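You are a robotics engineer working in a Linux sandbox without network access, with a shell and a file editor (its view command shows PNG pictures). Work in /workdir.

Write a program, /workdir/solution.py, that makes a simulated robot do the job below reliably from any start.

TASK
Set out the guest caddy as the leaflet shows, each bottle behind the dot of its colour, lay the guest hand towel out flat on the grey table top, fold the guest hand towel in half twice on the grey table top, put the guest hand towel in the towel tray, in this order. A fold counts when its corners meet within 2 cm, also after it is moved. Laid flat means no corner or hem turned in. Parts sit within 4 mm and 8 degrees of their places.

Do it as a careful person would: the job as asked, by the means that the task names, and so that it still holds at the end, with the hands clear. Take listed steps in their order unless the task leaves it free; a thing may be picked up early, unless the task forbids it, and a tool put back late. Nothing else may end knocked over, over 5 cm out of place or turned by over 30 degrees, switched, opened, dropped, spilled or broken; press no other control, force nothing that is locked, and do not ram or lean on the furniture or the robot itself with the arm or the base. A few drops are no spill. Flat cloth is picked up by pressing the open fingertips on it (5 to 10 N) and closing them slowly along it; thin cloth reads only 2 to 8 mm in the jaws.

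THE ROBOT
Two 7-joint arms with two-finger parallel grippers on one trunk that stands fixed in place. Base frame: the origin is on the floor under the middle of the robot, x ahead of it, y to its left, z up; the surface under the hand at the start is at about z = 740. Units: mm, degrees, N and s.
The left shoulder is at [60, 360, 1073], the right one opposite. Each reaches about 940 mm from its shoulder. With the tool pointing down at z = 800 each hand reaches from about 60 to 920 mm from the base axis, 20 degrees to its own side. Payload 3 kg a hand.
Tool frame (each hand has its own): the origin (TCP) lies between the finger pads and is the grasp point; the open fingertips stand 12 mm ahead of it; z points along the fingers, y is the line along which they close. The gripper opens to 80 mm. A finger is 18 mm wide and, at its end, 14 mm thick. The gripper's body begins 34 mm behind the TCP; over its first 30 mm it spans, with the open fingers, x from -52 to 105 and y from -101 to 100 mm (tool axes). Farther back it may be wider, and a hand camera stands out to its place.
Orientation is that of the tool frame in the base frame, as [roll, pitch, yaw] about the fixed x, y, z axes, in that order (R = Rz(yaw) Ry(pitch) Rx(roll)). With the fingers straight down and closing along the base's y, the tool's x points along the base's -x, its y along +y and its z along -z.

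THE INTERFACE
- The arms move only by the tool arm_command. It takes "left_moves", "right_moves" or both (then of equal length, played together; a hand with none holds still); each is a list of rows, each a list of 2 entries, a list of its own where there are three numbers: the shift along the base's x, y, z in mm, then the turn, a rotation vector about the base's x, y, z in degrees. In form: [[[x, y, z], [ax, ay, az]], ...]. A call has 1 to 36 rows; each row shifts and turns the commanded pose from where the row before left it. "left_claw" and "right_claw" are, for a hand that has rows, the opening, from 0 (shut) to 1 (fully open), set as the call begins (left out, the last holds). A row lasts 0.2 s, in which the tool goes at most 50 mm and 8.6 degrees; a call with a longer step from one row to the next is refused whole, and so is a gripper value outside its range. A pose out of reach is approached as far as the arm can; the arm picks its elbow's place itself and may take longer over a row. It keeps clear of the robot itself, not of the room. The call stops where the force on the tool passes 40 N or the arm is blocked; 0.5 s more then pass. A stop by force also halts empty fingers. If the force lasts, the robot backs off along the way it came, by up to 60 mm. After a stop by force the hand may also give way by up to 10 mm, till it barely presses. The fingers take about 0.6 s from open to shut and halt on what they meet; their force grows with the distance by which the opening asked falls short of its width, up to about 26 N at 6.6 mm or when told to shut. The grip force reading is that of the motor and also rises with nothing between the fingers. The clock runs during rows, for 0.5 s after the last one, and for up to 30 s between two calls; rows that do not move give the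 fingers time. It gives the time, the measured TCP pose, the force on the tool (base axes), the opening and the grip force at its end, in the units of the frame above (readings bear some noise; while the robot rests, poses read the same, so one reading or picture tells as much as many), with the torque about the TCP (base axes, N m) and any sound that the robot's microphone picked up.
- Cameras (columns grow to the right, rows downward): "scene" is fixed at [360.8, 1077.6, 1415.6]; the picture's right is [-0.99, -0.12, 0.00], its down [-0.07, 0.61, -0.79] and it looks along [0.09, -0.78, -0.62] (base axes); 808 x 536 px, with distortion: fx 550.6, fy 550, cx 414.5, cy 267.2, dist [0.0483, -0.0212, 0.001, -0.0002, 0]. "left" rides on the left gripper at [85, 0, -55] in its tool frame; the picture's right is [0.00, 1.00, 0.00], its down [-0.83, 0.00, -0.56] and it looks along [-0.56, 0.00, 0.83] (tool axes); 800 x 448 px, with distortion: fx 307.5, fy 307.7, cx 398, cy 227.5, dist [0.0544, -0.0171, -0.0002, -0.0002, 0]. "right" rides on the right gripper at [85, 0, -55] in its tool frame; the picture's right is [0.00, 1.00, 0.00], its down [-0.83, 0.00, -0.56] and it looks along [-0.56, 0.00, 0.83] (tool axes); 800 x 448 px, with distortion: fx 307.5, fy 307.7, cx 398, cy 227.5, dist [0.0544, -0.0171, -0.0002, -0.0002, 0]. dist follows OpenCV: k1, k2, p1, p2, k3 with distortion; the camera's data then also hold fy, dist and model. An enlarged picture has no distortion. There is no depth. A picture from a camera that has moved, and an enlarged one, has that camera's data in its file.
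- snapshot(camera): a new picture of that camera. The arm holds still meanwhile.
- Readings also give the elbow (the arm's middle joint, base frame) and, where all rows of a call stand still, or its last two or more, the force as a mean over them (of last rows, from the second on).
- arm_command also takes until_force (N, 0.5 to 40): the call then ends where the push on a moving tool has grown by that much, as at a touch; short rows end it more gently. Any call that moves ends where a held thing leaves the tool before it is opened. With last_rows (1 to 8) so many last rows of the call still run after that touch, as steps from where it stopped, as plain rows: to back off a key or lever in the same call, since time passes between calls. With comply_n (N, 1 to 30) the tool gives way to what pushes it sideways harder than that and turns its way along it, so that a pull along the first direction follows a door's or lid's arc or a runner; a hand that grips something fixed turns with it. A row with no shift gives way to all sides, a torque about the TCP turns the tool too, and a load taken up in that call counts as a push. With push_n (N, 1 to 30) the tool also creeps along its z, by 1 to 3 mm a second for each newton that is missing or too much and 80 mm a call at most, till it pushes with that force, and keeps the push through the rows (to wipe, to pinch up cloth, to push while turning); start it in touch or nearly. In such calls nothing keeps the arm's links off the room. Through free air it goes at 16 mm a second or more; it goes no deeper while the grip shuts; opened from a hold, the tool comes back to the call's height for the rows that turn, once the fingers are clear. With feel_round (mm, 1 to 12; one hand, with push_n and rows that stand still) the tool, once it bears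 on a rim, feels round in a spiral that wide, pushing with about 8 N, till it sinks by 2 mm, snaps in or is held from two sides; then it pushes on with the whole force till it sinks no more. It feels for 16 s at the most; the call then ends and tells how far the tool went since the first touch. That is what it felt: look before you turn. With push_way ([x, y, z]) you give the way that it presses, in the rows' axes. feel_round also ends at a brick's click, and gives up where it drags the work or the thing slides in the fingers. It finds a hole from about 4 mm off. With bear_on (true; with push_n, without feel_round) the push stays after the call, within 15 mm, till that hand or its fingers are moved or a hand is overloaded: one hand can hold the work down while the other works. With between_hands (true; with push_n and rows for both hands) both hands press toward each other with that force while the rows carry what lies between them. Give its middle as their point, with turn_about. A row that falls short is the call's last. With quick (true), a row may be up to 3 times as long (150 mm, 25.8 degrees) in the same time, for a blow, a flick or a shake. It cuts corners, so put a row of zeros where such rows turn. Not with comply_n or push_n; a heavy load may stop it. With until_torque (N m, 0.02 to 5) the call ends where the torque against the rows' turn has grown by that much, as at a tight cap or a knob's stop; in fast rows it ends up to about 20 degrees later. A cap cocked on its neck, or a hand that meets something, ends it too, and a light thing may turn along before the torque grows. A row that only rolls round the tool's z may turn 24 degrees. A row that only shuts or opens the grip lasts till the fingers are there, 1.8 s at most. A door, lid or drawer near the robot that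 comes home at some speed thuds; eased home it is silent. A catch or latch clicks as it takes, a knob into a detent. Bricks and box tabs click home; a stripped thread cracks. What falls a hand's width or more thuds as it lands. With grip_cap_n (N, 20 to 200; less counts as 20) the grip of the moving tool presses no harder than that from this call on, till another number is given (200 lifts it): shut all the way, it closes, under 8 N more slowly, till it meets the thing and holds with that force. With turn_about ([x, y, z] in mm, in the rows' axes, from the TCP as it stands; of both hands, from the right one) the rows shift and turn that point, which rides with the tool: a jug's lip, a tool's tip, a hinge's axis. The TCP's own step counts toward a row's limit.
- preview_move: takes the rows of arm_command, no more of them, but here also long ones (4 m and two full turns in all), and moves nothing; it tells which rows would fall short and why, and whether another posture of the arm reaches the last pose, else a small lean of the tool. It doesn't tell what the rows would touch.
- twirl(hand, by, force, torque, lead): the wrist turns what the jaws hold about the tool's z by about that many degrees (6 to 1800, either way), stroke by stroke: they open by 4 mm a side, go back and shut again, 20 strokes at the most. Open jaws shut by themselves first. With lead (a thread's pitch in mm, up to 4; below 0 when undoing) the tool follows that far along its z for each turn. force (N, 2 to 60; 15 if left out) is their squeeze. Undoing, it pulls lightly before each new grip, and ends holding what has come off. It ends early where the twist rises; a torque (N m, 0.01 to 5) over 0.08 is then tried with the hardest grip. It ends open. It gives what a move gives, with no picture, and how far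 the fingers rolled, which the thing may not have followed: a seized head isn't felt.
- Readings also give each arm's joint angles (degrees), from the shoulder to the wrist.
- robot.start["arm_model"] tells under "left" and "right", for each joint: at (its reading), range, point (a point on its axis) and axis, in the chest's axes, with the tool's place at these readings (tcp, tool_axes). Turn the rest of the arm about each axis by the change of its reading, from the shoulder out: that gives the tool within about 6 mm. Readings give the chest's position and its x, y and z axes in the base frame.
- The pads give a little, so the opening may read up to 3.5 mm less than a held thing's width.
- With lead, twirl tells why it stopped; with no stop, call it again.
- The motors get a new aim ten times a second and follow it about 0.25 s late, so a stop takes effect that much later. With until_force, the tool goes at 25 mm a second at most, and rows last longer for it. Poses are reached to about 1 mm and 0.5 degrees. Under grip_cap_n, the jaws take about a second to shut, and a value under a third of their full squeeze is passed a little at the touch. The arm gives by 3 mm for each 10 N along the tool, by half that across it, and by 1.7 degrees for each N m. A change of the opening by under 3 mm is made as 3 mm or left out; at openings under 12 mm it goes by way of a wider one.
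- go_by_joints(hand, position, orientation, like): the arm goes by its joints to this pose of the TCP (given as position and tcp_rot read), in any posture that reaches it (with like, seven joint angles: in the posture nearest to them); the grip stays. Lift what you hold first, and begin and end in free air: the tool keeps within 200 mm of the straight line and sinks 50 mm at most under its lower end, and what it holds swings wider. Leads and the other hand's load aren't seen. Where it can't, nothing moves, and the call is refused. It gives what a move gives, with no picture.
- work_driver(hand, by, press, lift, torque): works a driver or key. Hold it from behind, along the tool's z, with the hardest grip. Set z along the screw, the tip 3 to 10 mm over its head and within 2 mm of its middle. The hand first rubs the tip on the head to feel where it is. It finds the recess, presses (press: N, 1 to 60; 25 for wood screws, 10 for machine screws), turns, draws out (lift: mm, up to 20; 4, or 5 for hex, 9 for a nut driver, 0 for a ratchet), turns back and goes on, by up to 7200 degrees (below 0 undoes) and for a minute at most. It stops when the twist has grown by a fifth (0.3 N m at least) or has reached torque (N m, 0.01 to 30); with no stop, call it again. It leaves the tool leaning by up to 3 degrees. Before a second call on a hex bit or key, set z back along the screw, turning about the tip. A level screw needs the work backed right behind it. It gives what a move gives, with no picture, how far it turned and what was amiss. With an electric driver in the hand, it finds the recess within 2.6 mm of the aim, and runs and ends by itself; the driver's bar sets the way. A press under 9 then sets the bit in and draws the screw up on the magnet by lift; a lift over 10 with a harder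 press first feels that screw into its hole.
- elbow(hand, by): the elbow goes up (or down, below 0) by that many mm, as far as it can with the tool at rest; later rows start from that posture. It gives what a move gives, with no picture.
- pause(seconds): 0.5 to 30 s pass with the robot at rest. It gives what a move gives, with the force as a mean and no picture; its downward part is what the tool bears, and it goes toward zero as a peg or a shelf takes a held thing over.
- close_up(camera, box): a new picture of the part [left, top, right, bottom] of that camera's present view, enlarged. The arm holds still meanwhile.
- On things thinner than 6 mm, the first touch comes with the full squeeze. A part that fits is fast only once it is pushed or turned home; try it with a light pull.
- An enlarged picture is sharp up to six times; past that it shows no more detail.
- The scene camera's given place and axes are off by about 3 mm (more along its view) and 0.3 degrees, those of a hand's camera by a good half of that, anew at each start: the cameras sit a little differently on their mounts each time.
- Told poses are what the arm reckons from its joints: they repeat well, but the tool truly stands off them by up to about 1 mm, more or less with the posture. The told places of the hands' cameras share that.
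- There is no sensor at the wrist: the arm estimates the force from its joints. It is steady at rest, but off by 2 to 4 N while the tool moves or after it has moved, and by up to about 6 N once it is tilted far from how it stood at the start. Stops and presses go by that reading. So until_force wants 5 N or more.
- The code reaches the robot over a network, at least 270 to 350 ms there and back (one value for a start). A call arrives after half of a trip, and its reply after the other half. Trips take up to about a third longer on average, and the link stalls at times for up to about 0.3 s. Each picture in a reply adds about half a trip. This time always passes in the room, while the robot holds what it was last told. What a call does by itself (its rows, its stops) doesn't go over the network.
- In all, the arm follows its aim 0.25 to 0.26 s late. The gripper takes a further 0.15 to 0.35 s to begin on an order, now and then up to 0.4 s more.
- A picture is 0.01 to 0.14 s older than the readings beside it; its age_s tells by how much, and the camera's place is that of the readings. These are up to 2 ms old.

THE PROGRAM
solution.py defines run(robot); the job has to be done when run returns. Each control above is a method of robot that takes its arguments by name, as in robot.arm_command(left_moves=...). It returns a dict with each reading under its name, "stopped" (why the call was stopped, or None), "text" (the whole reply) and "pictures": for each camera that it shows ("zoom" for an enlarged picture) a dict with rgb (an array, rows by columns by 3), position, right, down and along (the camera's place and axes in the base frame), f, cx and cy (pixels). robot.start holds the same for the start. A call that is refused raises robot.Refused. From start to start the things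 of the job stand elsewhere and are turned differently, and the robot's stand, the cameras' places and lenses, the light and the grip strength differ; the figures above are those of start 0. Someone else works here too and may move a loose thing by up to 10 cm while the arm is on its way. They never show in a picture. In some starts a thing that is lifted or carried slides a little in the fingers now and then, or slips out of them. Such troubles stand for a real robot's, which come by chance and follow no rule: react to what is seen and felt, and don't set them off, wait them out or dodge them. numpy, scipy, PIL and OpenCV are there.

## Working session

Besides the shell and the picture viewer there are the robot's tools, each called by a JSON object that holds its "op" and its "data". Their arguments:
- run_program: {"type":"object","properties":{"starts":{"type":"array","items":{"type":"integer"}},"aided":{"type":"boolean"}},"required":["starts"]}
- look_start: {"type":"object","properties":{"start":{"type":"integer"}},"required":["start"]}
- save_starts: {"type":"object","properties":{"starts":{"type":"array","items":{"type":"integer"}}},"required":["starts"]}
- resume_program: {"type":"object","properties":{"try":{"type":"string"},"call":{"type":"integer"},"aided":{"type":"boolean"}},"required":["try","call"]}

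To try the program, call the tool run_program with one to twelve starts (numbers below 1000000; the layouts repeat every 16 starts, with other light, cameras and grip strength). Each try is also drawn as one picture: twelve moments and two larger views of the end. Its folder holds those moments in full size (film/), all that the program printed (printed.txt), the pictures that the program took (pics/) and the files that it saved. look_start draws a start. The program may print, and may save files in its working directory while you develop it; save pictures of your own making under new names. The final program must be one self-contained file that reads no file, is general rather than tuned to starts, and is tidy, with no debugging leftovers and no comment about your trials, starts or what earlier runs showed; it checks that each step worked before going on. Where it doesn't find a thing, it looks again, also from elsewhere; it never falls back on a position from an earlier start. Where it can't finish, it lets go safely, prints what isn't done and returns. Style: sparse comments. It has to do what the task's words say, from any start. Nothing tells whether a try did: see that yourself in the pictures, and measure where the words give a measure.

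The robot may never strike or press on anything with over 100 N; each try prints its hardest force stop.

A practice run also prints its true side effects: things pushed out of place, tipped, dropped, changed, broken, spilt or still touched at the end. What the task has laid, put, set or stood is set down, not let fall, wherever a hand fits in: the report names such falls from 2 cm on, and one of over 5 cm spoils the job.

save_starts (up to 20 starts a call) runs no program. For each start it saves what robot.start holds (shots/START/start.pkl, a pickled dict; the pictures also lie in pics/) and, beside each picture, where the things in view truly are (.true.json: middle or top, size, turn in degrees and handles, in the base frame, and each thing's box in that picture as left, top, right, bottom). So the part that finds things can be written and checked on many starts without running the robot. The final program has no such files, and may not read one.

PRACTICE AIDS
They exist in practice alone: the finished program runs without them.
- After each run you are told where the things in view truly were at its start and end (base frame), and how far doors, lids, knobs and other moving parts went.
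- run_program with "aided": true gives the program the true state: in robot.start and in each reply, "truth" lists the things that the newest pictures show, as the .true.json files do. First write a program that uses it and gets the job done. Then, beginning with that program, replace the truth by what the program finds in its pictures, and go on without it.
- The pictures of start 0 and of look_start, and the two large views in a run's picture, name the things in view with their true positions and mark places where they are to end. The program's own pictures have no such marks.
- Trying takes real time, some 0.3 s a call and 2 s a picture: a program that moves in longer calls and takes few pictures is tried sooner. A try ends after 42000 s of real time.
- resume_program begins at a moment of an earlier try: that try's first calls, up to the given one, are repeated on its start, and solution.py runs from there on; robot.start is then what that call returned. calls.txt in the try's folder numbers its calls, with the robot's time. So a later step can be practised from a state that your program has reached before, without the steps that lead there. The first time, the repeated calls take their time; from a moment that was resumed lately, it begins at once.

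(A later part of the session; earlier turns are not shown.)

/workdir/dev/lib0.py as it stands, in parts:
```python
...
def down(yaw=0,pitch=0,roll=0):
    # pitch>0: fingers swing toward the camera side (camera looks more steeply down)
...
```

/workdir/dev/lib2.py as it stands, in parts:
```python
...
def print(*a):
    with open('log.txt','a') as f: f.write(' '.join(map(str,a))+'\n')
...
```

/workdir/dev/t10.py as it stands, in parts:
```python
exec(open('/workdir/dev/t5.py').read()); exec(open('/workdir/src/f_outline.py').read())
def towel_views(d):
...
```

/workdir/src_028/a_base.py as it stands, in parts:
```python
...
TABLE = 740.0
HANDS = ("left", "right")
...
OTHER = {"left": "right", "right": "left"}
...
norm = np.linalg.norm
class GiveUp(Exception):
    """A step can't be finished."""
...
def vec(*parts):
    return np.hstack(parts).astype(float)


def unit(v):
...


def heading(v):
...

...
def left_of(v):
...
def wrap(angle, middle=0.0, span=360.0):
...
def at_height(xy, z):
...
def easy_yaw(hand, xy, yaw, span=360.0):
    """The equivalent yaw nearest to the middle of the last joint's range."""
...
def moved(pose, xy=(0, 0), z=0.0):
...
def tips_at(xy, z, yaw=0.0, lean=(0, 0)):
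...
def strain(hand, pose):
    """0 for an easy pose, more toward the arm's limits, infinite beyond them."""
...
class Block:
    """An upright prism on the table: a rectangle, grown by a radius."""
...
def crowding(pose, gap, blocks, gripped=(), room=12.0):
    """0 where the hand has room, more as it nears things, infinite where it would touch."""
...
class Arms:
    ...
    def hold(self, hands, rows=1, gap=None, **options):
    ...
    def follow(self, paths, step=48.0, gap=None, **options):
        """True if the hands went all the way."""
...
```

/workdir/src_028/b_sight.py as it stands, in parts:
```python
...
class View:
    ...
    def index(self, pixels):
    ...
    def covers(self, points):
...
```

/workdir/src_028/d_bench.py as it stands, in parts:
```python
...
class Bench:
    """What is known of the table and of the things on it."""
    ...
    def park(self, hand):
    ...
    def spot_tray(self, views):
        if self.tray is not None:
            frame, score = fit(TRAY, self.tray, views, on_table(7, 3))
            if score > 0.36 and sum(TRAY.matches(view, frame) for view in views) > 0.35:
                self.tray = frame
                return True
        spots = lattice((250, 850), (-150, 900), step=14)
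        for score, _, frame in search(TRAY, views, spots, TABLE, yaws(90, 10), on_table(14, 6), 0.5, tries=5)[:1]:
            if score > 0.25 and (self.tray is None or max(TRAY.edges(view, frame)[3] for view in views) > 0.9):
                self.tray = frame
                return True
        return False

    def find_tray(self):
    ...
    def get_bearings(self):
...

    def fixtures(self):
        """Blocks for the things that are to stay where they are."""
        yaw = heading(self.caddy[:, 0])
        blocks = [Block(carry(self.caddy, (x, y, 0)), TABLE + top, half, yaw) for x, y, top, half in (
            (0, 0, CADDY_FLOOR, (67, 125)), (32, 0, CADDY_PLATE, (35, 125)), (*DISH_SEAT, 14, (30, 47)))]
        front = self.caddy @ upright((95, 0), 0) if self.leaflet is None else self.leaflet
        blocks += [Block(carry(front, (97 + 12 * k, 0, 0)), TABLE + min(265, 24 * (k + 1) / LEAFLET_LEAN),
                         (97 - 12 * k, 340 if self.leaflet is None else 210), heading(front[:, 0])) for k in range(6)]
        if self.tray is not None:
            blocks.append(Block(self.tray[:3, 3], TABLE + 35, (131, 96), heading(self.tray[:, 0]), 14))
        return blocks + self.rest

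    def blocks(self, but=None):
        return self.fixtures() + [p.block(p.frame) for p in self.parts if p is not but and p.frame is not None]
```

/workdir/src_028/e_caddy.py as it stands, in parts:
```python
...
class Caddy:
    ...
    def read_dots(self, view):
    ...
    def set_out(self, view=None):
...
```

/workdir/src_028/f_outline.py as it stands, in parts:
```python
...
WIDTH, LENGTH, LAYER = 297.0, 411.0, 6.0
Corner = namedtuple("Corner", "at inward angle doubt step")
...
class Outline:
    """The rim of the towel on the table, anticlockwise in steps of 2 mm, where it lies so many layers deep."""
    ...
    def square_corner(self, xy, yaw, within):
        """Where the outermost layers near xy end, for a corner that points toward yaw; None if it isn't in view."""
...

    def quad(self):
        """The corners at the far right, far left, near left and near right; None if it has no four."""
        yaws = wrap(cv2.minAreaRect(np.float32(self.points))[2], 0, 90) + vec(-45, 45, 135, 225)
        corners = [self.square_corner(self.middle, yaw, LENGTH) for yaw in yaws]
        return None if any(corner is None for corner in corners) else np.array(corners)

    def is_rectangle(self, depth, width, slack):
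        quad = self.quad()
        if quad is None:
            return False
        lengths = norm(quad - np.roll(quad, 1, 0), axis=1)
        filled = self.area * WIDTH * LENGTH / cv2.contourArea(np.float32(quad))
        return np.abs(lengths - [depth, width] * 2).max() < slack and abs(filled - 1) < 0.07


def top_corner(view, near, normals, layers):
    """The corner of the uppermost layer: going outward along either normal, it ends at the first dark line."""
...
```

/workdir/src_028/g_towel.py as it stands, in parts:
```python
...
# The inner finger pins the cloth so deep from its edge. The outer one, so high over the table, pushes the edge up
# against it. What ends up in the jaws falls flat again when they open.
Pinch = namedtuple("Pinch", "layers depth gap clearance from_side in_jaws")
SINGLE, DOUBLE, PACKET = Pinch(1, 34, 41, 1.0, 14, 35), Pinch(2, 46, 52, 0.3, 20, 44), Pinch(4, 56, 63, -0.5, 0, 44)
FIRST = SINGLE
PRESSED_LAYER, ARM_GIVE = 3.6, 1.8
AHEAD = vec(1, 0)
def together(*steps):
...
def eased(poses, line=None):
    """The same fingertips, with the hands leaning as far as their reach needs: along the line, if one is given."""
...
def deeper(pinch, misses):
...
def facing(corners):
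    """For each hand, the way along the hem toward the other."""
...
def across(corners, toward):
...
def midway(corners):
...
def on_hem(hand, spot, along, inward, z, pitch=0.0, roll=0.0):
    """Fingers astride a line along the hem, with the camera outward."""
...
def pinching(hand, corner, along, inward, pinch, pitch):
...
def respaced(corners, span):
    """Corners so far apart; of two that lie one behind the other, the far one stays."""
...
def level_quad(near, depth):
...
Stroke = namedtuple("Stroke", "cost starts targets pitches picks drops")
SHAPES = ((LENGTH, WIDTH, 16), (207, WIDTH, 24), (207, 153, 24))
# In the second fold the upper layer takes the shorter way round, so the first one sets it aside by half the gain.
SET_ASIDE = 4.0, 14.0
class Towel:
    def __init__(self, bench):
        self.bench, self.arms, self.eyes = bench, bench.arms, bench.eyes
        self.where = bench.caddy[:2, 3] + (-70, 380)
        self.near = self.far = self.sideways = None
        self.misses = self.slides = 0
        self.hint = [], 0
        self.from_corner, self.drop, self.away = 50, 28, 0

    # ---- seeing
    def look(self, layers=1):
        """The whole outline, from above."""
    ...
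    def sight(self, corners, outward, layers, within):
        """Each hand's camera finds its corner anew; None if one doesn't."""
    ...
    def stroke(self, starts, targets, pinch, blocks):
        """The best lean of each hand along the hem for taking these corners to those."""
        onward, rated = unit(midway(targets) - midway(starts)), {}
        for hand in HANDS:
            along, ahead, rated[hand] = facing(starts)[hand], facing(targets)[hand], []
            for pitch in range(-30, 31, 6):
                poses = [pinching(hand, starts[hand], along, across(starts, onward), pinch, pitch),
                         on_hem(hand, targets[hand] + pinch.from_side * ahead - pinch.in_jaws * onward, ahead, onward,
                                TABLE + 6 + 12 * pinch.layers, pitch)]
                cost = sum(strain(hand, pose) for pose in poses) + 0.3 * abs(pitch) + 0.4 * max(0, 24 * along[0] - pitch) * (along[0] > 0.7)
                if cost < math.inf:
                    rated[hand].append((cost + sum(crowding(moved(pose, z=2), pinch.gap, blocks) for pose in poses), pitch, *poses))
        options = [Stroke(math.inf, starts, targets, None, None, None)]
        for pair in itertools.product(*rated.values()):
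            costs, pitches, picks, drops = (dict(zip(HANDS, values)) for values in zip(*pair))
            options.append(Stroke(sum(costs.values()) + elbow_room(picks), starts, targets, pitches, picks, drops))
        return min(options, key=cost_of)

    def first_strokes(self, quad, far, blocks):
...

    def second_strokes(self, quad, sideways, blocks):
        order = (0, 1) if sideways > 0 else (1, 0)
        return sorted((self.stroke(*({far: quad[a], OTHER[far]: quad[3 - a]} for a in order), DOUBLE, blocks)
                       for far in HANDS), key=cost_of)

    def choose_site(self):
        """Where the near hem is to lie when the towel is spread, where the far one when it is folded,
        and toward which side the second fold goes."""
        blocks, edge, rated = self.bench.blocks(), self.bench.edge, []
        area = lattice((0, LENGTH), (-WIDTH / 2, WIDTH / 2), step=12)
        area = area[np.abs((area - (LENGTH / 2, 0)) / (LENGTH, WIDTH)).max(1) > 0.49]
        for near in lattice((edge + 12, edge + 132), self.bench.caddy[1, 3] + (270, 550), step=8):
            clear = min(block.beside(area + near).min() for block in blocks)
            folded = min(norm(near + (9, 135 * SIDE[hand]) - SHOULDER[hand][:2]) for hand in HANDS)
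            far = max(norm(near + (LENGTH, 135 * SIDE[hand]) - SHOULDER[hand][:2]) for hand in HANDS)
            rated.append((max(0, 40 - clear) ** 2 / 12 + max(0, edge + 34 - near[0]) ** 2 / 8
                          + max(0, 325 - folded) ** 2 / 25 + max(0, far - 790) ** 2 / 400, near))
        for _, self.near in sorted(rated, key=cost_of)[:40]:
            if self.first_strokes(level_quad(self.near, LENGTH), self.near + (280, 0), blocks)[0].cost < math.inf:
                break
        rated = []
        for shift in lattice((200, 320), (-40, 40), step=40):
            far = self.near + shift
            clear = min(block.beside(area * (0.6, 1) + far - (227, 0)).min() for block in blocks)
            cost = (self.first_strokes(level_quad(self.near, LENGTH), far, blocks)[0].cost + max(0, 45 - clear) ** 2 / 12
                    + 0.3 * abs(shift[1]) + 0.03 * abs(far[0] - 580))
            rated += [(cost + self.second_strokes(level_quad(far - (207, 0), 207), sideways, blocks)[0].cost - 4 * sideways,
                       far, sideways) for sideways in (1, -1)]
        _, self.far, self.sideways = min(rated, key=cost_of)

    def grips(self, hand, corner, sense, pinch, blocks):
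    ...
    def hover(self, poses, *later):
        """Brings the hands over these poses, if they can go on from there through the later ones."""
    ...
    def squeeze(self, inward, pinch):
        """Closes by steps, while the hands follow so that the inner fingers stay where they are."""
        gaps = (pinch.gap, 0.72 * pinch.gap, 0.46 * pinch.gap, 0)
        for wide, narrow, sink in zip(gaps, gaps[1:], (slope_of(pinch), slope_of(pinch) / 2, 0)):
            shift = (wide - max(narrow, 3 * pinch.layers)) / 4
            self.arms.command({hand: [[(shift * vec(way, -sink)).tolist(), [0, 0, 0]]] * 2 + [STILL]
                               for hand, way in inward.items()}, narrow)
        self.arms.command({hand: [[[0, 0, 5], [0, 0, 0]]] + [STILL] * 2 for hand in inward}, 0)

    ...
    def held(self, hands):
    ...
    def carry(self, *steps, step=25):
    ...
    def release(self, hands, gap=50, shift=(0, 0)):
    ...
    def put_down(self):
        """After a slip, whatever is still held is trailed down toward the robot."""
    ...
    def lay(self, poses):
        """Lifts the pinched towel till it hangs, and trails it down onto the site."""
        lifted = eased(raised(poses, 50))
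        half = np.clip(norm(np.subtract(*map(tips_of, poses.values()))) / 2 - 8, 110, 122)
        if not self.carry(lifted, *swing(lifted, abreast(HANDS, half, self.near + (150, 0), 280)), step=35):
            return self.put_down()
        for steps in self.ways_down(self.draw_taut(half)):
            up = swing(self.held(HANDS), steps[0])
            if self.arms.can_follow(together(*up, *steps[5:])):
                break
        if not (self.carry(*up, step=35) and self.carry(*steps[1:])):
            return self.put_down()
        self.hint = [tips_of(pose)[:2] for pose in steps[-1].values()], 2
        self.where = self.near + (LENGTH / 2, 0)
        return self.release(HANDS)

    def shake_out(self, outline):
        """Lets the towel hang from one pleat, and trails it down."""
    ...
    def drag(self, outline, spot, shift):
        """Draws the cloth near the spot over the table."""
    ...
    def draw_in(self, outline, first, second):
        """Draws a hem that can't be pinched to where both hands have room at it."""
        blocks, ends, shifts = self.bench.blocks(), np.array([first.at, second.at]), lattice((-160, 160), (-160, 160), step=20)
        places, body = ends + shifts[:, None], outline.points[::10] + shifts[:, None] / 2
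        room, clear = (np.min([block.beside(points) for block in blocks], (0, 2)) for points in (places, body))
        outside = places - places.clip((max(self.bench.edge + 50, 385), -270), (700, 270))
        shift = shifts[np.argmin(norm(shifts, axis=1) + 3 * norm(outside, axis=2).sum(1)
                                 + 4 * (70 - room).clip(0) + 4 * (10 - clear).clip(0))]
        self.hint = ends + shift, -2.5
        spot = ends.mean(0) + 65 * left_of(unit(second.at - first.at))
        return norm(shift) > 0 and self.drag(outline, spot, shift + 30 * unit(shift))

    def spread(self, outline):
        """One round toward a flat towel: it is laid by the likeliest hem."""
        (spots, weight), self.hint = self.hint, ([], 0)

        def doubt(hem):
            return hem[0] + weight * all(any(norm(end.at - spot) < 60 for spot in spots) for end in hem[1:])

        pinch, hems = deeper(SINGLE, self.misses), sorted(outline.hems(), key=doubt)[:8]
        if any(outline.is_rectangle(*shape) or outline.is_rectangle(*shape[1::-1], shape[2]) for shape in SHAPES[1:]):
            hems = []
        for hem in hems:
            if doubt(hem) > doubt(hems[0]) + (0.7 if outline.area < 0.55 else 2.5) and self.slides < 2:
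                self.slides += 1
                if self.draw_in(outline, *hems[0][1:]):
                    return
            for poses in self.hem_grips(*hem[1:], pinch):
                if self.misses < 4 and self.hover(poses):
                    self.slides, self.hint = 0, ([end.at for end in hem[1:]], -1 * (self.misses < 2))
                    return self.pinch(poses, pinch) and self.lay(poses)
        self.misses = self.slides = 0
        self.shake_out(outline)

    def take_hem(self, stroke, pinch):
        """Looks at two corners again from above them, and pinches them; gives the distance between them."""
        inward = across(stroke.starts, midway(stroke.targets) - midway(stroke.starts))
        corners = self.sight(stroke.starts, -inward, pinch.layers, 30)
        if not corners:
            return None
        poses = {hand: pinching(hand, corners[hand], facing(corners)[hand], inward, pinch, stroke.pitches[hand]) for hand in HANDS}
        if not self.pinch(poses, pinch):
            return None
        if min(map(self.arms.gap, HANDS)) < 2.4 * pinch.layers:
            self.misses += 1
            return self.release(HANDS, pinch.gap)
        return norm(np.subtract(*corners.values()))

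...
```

View /workdir/dev/a.png

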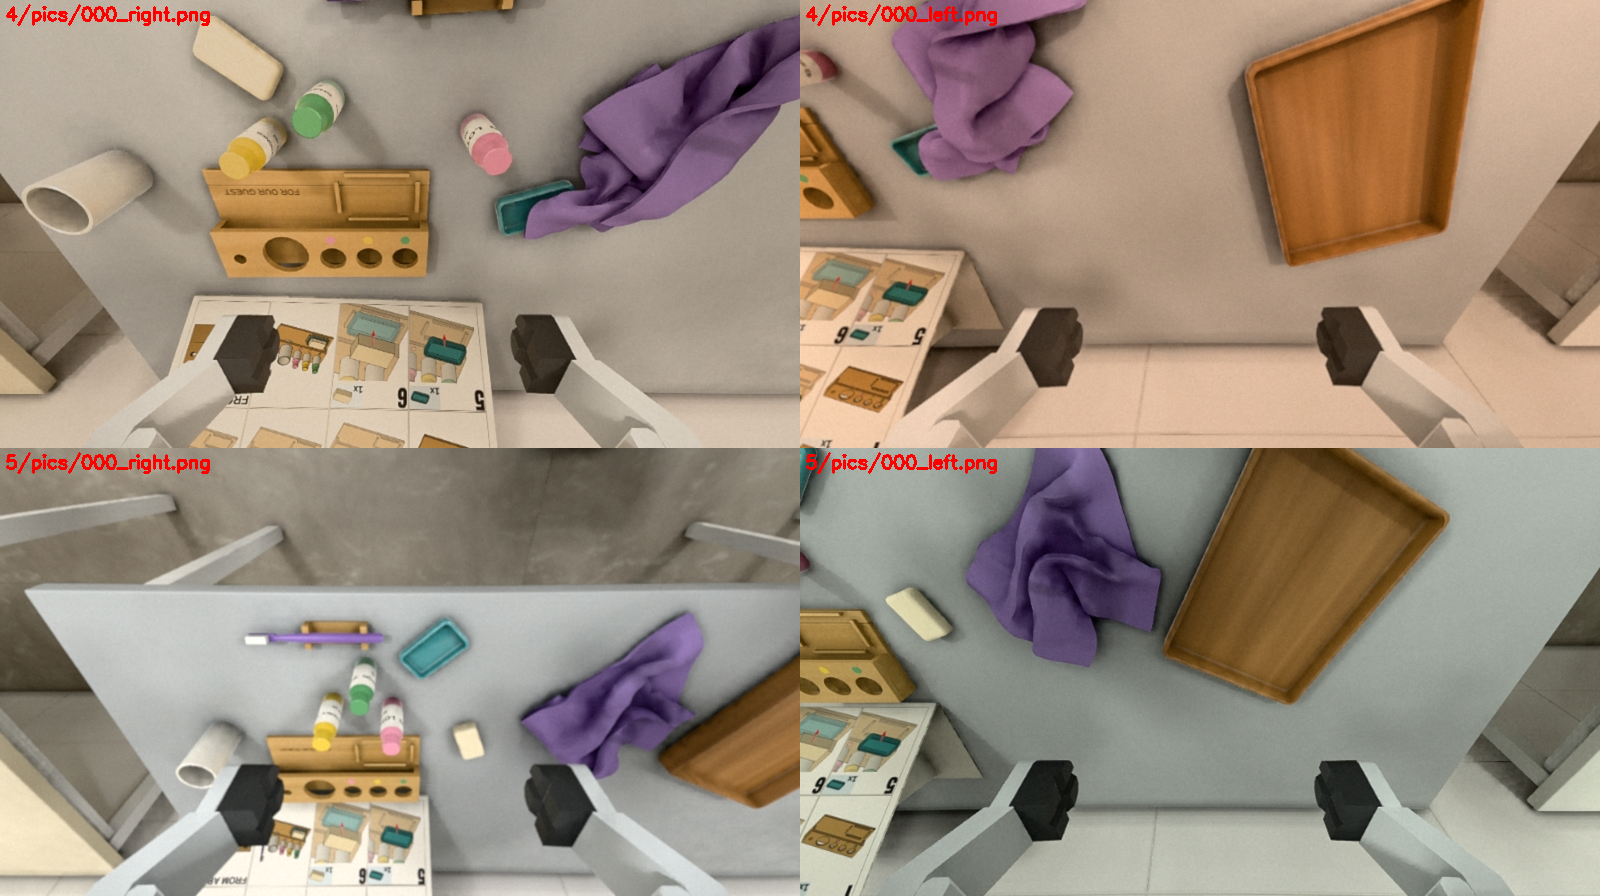

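```bash
cd /workdir; python - <<'E'
import re
p='src/g_towel.py'; s=open(p).read()
def rep(a,b,n=1):
    global s
    assert s.count(a)>=1,a
    s=s.replace(a,b) if n==0 else s.replace(a,b,n)
rep('''# against it. What ends up in the jaws falls flat again when they open.
Pinch = namedtuple("Pinch", "layers depth gap clearance from_side in_jaws")
SINGLE, DOUBLE, PACKET = Pinch(1, 34, 41, 1.0, 14, 35), Pinch(2, 46, 52, 0.3, 20, 44), Pinch(4, 56, 63, -0.5, 0, 44)
FIRST = SINGLE
''','''# against it, and so takes that many of the layers. What ends up in the jaws falls flat again when they open.
Pinch = namedtuple("Pinch", "layers taken depth gap clearance from_side in_jaws")
SINGLE = Pinch(1, 1, 34, 41, 1.0, 18, 35)
DOUBLE = Pinch(2, 2, 56, 62, 0.3, 15, 50)
PACKET = Pinch(4, 4, 66, 73, -0.5, 0, 49)
TOP_LAYER = Pinch(2, 1, 48, 55, 7.0, 28, 40)
TOP_HALF = Pinch(4, 2, 54, 60, 13.0, 40, 48)
''')
rep('''SHAPES = ((LENGTH, WIDTH, 16), (207, WIDTH, 24), (207, 153, 24))''','''FOLDED_LENGTH, FOLDED_WIDTH = 207.0, 153.0
SHAPES = ((LENGTH, WIDTH, 16), (FOLDED_LENGTH, WIDTH, 24), (FOLDED_LENGTH, FOLDED_WIDTH, 36))
TRAY_FLOOR, TRAY_ROOM = TABLE + 6, vec(138, 103)''')
rep('''        self.misses = self.slides = 0
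        self.hint = [], 0
        self.from_corner, self.drop, self.away = 50, 28, 0
''','''        self.misses = self.slides = self.peels = self.idle = self.redone = 0
        self.hint, self.shunned = ([], 0), []
        self.hem_end = 0.0
''')
rep('''            rated.append((max(0, 40 - clear) ** 2 / 12 + max(0, edge + 34 - near[0]) ** 2 / 8
                          + max(0, 325 - folded) ** 2 / 25 + max(0, far - 790) ** 2 / 400, near))''','''            rated.append((max(0, 40 - clear) ** 2 / 12 + max(0, edge + 34 - near[0]) ** 2 / 8
                          + max(0, 325 - folded) ** 2 / 25 + max(0, far - 790) ** 2 / 400
                          + sum(4 * max(0, 24 - norm(near - old)) for old in self.shunned), near))''')
rep('''area * (0.6, 1) + far - (227, 0)''','''area * (0.6, 1) + far - (FOLDED_LENGTH + 20, 0)''')
rep('''            rated += [(cost + self.second_strokes(level_quad(far - (207, 0), 207), sideways, blocks)[0].cost - 4 * sideways,
                       far, sideways) for sideways in (1, -1)]
        _, self.far, self.sideways = min(rated, key=cost_of)
''','''            half = level_quad(far - (FOLDED_LENGTH, 0), FOLDED_LENGTH)
            rated += [(cost + self.second_strokes(half, sideways, blocks)[0].cost - 4 * sideways, far, sideways)
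                      for sideways in (1, -1)]
        _, self.far, self.sideways = min(rated, key=cost_of)
        self.shunned.append(self.near)
''')
rep('''    def second_strokes(self, quad, sideways, blocks):
        order = (0, 1) if sideways > 0 else (1, 0)
        return sorted((self.stroke(*({far: quad[a], OTHER[far]: quad[3 - a]} for a in order), DOUBLE, blocks)''','''    def second_strokes(self, quad, sideways, blocks, pinch=DOUBLE):
        order = (0, 1) if sideways > 0 else (1, 0)
        return sorted((self.stroke(*({far: quad[a], OTHER[far]: quad[3 - a]} for a in order), pinch, blocks)''')
rep("TABLE + 6 + 12 * pinch.layers, pitch)]","TABLE + 6 + 12 * pinch.taken, pitch)]")
rep("max(narrow, 3 * pinch.layers)","max(narrow, 3 * pinch.taken)")
rep('''        self.where = self.near + (LENGTH / 2, 0)
        return self.release(HANDS)''','''        self.where, self.hem_end = self.near + (LENGTH / 2, 0), 180.0
        return self.release(HANDS)''')
rep('''        spot = ends.mean(0) + 65 * left_of(unit(second.at - first.at))
        return norm(shift) > 0 and self.drag(outline, spot, shift + 30 * unit(shift))
''','''        return norm(shift) > 0 and any([self.drag(outline, end.at + 62 * end.inward, shift + 20 * unit(shift))
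                                        for end in (first, second)])

    def draw_aside(self):
        """Draws the towel away from the caddy, and off the parts that it covers."""
        outline, middle = self.look(), self.bench.caddy[:2, 3]
        nearest = outline.points[norm(outline.points - middle, axis=1).argmin()]
        away = unit(unit(outline.middle - nearest) + (0, 1))
        self.drag(outline, nearest + 95 * unit(outline.middle - nearest), 130 * away)
''')
rep('''        if any(outline.is_rectangle(*shape) or outline.is_rectangle(*shape[1::-1], shape[2]) for shape in SHAPES[1:]):
            hems = []
''','''        if outline.is_rectangle(*SHAPES[1]) and self.peels < 4:
            self.peels += 1
            pinch, hems = TOP_LAYER if self.peels % 2 else pinch, [(0, *outline.end_corners(self.hem_end))]
        elif any(outline.is_rectangle(*shape, ahead) for shape in SHAPES[1:] for ahead in (0, 90)):
            hems = []
''')
rep('''        self.misses = self.slides = 0
        self.shake_out(outline)''','''        self.misses = self.slides = self.peels = 0
        self.shake_out(outline)''')
i=s.index('    def take_hem(')
s=s[:i]+'''    # ---- folding

    def take_hem(self, stroke, pinch):
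        """Looks at two corners again from above them, and pinches them; gives the distance between them."""
        inward = across(stroke.starts, midway(stroke.targets) - midway(stroke.starts))
        corners = self.sight(stroke.starts, -inward, pinch.layers, 30)
        if not corners:
            return None
        poses = {hand: pinching(hand, corners[hand], facing(corners)[hand], inward, pinch, stroke.pitches[hand]) for hand in HANDS}
        if not self.pinch(poses, pinch):
            return None
        if min(map(self.arms.gap, HANDS)) < 2.4 * pinch.taken:
            self.misses += 1
            return self.release(HANDS, pinch.gap)
        return norm(np.subtract(*corners.values()))

    def turn_over(self, strokes, pinch, length, aim=None):
        """Carries a hem over the towel's middle; in the first fold the whole towel is drawn along to the far end of the site.
        With an aim, it goes by the corners that it sees at the targets. Gives the stroke as it was done, if it was."""
        pinch = deeper(pinch, self.misses)
        stroke = next((s for s in strokes if s.cost < math.inf and self.hover(s.picks, s.drops)), None)
        span = stroke and self.take_hem(stroke, pinch)
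        self.idle = 0 if span else self.idle + 1
        if not span:
            return None
        targets = stroke.targets
        onward = across(targets, midway(targets) - midway(stroke.starts))
        flap, low = length / 2 - pinch.in_jaws, TABLE + 6 + 12 * pinch.taken

        def over(back, z):
            corners, along = aim(targets, span) if aim else targets, facing(targets)
            poses = {hand: on_hem(hand, corners[hand] + pinch.from_side * along[hand] - back * onward, along[hand],
                                  onward, z, stroke.pitches[hand]) for hand in HANDS}
            return eased(poses, onward) if z > low + 30 else poses

        def arc(along, up):
            return over(length / 2 - along * flap, low + up * flap)

        peel = [{hand: moved(pose, 15 * onward, 40) for hand, pose in self.held(HANDS).items()}]
        peel += [over(back, TABLE + z) for back, z in ((271, 195), (211, 234), (178, 175))] if pinch.layers == 1 else [
            arc(-0.55, 0.65), arc(-0.05, 0.92)]
        for steps, within in ((peel, 70), (None, 25)):
            if not self.carry(*(steps or (arc(0.4, 0.8), arc(0.64, 0.5), arc(0.82, 0.25)))):
                return self.put_down()
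            targets = aim and self.sight(targets, onward, pinch.layers, within) or targets
            onward = across(targets, onward)
        if not self.carry(arc(0.95, 0.06), arc(1, 0), arc(1, 0), step=15):
            return self.put_down()
        self.release(HANDS, pinch.gap + 6)
        self.where, self.hem_end, self.peels = midway(targets) - length / 4 * onward, 0.0, 0
        return stroke._replace(targets=targets)

    def gauge(self, hand, target, normals, layers):
        """Along the two normals: how far the top layer's corner, and how far the outermost, lie beyond the target."""
        view = self.eyes.look(hand)
        top = top_corner(view, target, normals, layers)
        outer = Outline(view, layers).square_corner(target, heading(normals.sum(0)), 50)
        return None if top is None or outer is None else (normals @ (top - target), normals @ (outer - target))

    def scatter(self, stroke):
        """How far apart the corners lie that the first fold has brought together."""
        targets, along, worst = stroke.targets, facing(stroke.targets), 0.0
        onward = across(targets, AHEAD)
        self.arms.follow(together(eased({hand: on_hem(hand, targets[hand] + 22 * along[hand] + 55 * onward, along[hand], onward,
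                                                      TABLE + 135, stroke.pitches[hand]) for hand in HANDS})), gap=80)
        for hand in HANDS:
            seen = self.gauge(hand, targets[hand], np.array([onward, -along[hand]]), 2)
            worst = max(worst, norm(np.ptp([*seen, (0, -1)], axis=0)) if seen else math.inf)
        return worst

    def first_fold(self, outline):
        def aim(targets, span):
            lead = "left" if self.sideways > 0 else "right"
            along, slack = facing(targets)[OTHER[lead]], norm(np.subtract(*targets.values())) - span + 2
            return {lead: targets[lead] + min(SET_ASIDE[0], SET_ASIDE[1] - slack) * along,
                    OTHER[lead]: targets[OTHER[lead]] + SET_ASIDE[1] * along - 2 * across(targets, AHEAD)}

        stroke = self.turn_over(self.first_strokes(outline.quad(), self.far, self.bench.blocks()), SINGLE, LENGTH, aim)
        return 1 if stroke and self.scatter(stroke) < 19.5 else 0

    def second_fold(self, outline):
        def aim(targets, span):
            return respaced(targets, span - 2)

        if not self.turn_over(self.second_strokes(outline.quad(), self.sideways, self.bench.blocks()), DOUBLE, WIDTH, aim):
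            return 1
        return 2 if self.square_up(self.look(4), TABLE) else self.open_packet()

    def open_packet(self):
        """Turns the upper half back, on the site."""
        for _ in range(5):
            outline = self.look(4)
            if not outline.is_rectangle(*SHAPES[2], self.hem_end):
                break
            quad, place = outline.quad(self.hem_end), self.far + (-FOLDED_LENGTH / 2, self.sideways * (WIDTH - FOLDED_WIDTH) / 2)
            if norm(outline.middle - place) > 60 or abs(wrap(heading(quad[0] - quad[3]))) > 15:
                self.transfer(outline, place, [AHEAD], TABLE)
                continue
            spine = [0, 3] if self.sideways > 0 else [1, 2]
            quad[spine] -= self.sideways * (WIDTH - FOLDED_WIDTH + 10) * left_of(unit(quad[0] - quad[3]))
            if self.turn_over(self.second_strokes(quad, -self.sideways, self.bench.blocks(), TOP_HALF), TOP_HALF, WIDTH) is not None:
                break
        return 1

    # ---- the packet

    def in_tray(self, points):
        local = carry(np.linalg.inv(self.bench.tray), at_height(points, TABLE))[..., :2]
        return bool((np.abs(local) < TRAY_ROOM + 4).all())

    def ways_to_move(self, outline, middle, directions, floor):
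        """(cost, way, pinch, steps): the hem end is pinched, lifted till the packet hangs, and trailed down."""
        quad, blocks = outline.quad(self.hem_end), self.bench.blocks(hollow=True)
        along, under = unit(quad[1] - quad[0]), TRAY_FLOOR - TABLE if self.in_tray(outline.middle) else 0
        inward, hanging, end = left_of(along), FOLDED_WIDTH + 54 - PACKET.in_jaws, FOLDED_LENGTH / 2 - PACKET.in_jaws
        aside = self.sideways * (norm(quad[1] - quad[0]) / 2 - 55)
        spot = quad[:2].mean(0) + aside * along
        for hand, sense, onward in itertools.product(HANDS, (1, -1), directions):
            picks = [moved(pinching(hand, spot, sense * along, inward, PACKET, pitch), z=under) for pitch in range(-18, 19, 6)]
            cost, pick = min(((strain(hand, pose) + abs(pose[4:] @ along) + crowding(moved(pose, z=3), PACKET.gap, blocks), pose)
                              for pose in picks), key=cost_of)
            yaw = easy_yaw(hand, middle, pick[3] + heading(onward) - heading(-inward) + 4 * self.sideways)
            steps = [eased({hand: moved(pick, (back * hanging + 25) * inward, up * hanging + 35)})
                     for back, up in ((0.03, 0), (0.2, 0.5), (0.4, 1.2))]
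            steps += [eased({hand: tips_at(middle + aside * left_of(onward) + (end - back * hanging) * onward,
                                           floor + 28 + up * hanging, yaw)}, onward)
                      for back, up in ((1.05, 1.25), (1.03, 0.88), (0.82, 0.65), (0.42, 0.3), (0.18, 0.08), (0, 0))]
            cost += sum(strain(hand, step[hand]) + 0.2 * norm(step[hand][4:]) for step in steps[3:]) / 3 + 0.05 * abs(yaw - pick[3])
            yield cost + norm(steps[-1][hand][4:]), onward, {hand: pick}, steps

    def transfer(self, outline, middle, directions, floor):
        """Moves the packet, to lie there with its hem end toward one of the directions."""
        ways = sorted(self.ways_to_move(outline, middle, directions, floor), key=cost_of)
        onward, poses, steps = next((w[1:] for w in ways if w[0] < math.inf and self.hover(w[2], *w[3])), (None,) * 3)
        taken = poses and self.pinch(poses, PACKET)
        self.idle = 0 if taken else self.idle + 1
        if not taken:
            return False
        if not (self.carry(*steps[:4]) and self.arms.hold(poses, 3) and self.carry(*steps[4:])):
            return self.put_down()
        self.release(poses, 80)
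        self.where, self.hem_end = middle, heading(onward)
        return True

    def square_up(self, outline, floor):
        return outline.is_rectangle(*SHAPES[2], self.hem_end)

    def stow(self, outline):
        self.bench.find_tray()
        tray = self.bench.tray[:2]
        if not self.transfer(self.look(4), tray[:, 3], [tray[:, 0], -tray[:, 0]], TRAY_FLOOR):
            return 2
        outline = self.look(4)
        return 3 if self.in_tray(outline.points) and self.square_up(outline, TRAY_FLOOR) else self.open_packet()

    def advance(self, folds):
        """Takes the next step with a towel that should have so many folds; gives how many it has then, 3 once it is stowed."""
        outline = self.look(2 ** folds)
        if self.idle > 3:
            self.idle = 0
            if folds == 2:
                return self.open_packet()
            self.choose_site()
        elif outline.is_rectangle(*SHAPES[folds], self.hem_end * (folds == 2)):
            return (self.first_fold, self.second_fold, self.stow)[folds](outline)
        self.spread(outline)
        return 0

    def put_away(self):
        self.choose_site()
        folds = 0
        for _ in range(60):
            folds = self.advance(folds)
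            if folds == 3:
                return
        raise GiveUp("the towel doesn't come out neatly folded")
'''
rep("FOLDED_WIDTH + 54 - PACKET.in_jaws","FOLDED_WIDTH - PACKET.in_jaws")
open(p,'w').write(s)

p='src/f_outline.py'; s=open(p).read()
rep('''    def quad(self):
        """The corners at the far right, far left, near left and near right; None if it has no four."""
        yaws = wrap(cv2.minAreaRect(np.float32(self.points))[2], 0, 90)''','''    def quad(self, ahead=0.0):
        """Looking that way, the corners at the far right, far left, near left and near right; None if it has no four."""
        yaws = wrap(cv2.minAreaRect(np.float32(self.points))[2], ahead, 90)''')
rep('''    def is_rectangle(self, depth, width, slack):
        quad = self.quad()''','''    def end_corners(self, ahead):
        quad = self.quad(ahead)
        return [Corner(quad[i], unit(unit(quad[[i - 1, i + 1]] - quad[i]).sum(0)), 90.0, 0.0, 0) for i in (0, 1)]

    def is_rectangle(self, depth, width, slack, ahead=0.0):
        quad = self.quad(ahead)''')
open(p,'w').write(s)

p='src/d_bench.py'; s=open(p).read()
rep('''    def fixtures(self):
        """Blocks for the things that are to stay where they are."""''','''    def fixtures(self, hollow):
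        """Blocks for the things that are to stay where they are; of a hollow tray, for its walls."""''')
rep('''        if self.tray is not None:
            blocks.append(Block(self.tray[:3, 3], TABLE + 35, (131, 96), heading(self.tray[:, 0]), 14))
''','''        if self.tray is not None:
            pieces = ([(141 * side, 0, (0, 106), 3) for side in (1, -1)] + [(0, 106 * side, (141, 0), 3) for side in (1, -1)]
                      if hollow else [(0, 0, (131, 96), 14)])
            blocks += [Block(carry(self.tray, (x, y, 0)), TABLE + 35, half, heading(self.tray[:, 0]), radius)
                       for x, y, half, radius in pieces]
''')
rep('''    def blocks(self, but=None):
        return self.fixtures() +''','''    def blocks(self, but=None, hollow=False):
        return self.fixtures(hollow) +''')
open(p,'w').write(s)
E
cat > src/h_main.py <<'E'


# ---------------------------------------------------------------- the job

def do_job(bench, undone):
    caddy = Caddy(bench)
    view = bench.get_bearings()
    caddy.read_dots(view)
    towel = Towel(bench)
    missing = caddy.set_out(view)
    for _ in range(2):
        if missing:
            towel.draw_aside()
            missing = caddy.set_out()
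    undone[:-1] = [f"the {name} in the caddy" for name in missing]
    towel.put_away()
    undone.pop()


def run(robot):
    bench, undone = Bench(robot), ["the caddy", "the folded towel in the tray"]
    try:
        do_job(bench, undone)
    except (GiveUp, robot.Refused) as reason:
        print("Stopped:", reason)
    for hand in HANDS:
        bench.park(hand)
    print("Not done: " + ", ".join(undone) if undone else "Done.")
E
cat src/*.py > /tmp/all.py; python -m pyflakes /tmp/all.py 2>&1 | head; grep -n "fixtures" src/*.py; ls runs/018_start*/log.txt | head -3; for d in runs/016_start* runs/017_start*; do tail -1 $d/calls.txt | cut -c1-20; done | paste -sd' '
```

```text
python3.13: No module named pyflakes
src/d_bench.py:115:    def fixtures(self, hollow):
src/d_bench.py:131:        return self.fixtures(hollow) + [p.block(p.frame) for p in self.parts if p is not but and p.frame is not None]
runs/018_start16/log.txt
runs/018_start19/log.txt
runs/018_start21/log.txt
4 9.2 s snapshot 4 9.6 s snapshot 6 23.0 s snapshot 4 11.2 s snapshot 13 38.0 s snapshot 4 11.7 s snapshot 4 9.3 s snapshot 4 10.9 s snapshot 4 9.4 s snapshot 4 11.0 s snapshot 6 19.7 s snapshot 4 10.6 s snapshot 206 418.9 s snapshot 235 404.0 s snapshot 220 390.6 s snapshot 362 756.5 s snapshot 344 591.0 s snapshot 193 362.2 s snapshot 223 408.4 s snapshot 163 305.3 s snapshot 215 402.2 s snapshot 243 423.5 s snapshot 184 362.7 s snapshot 264 488.2 s snapshot
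```

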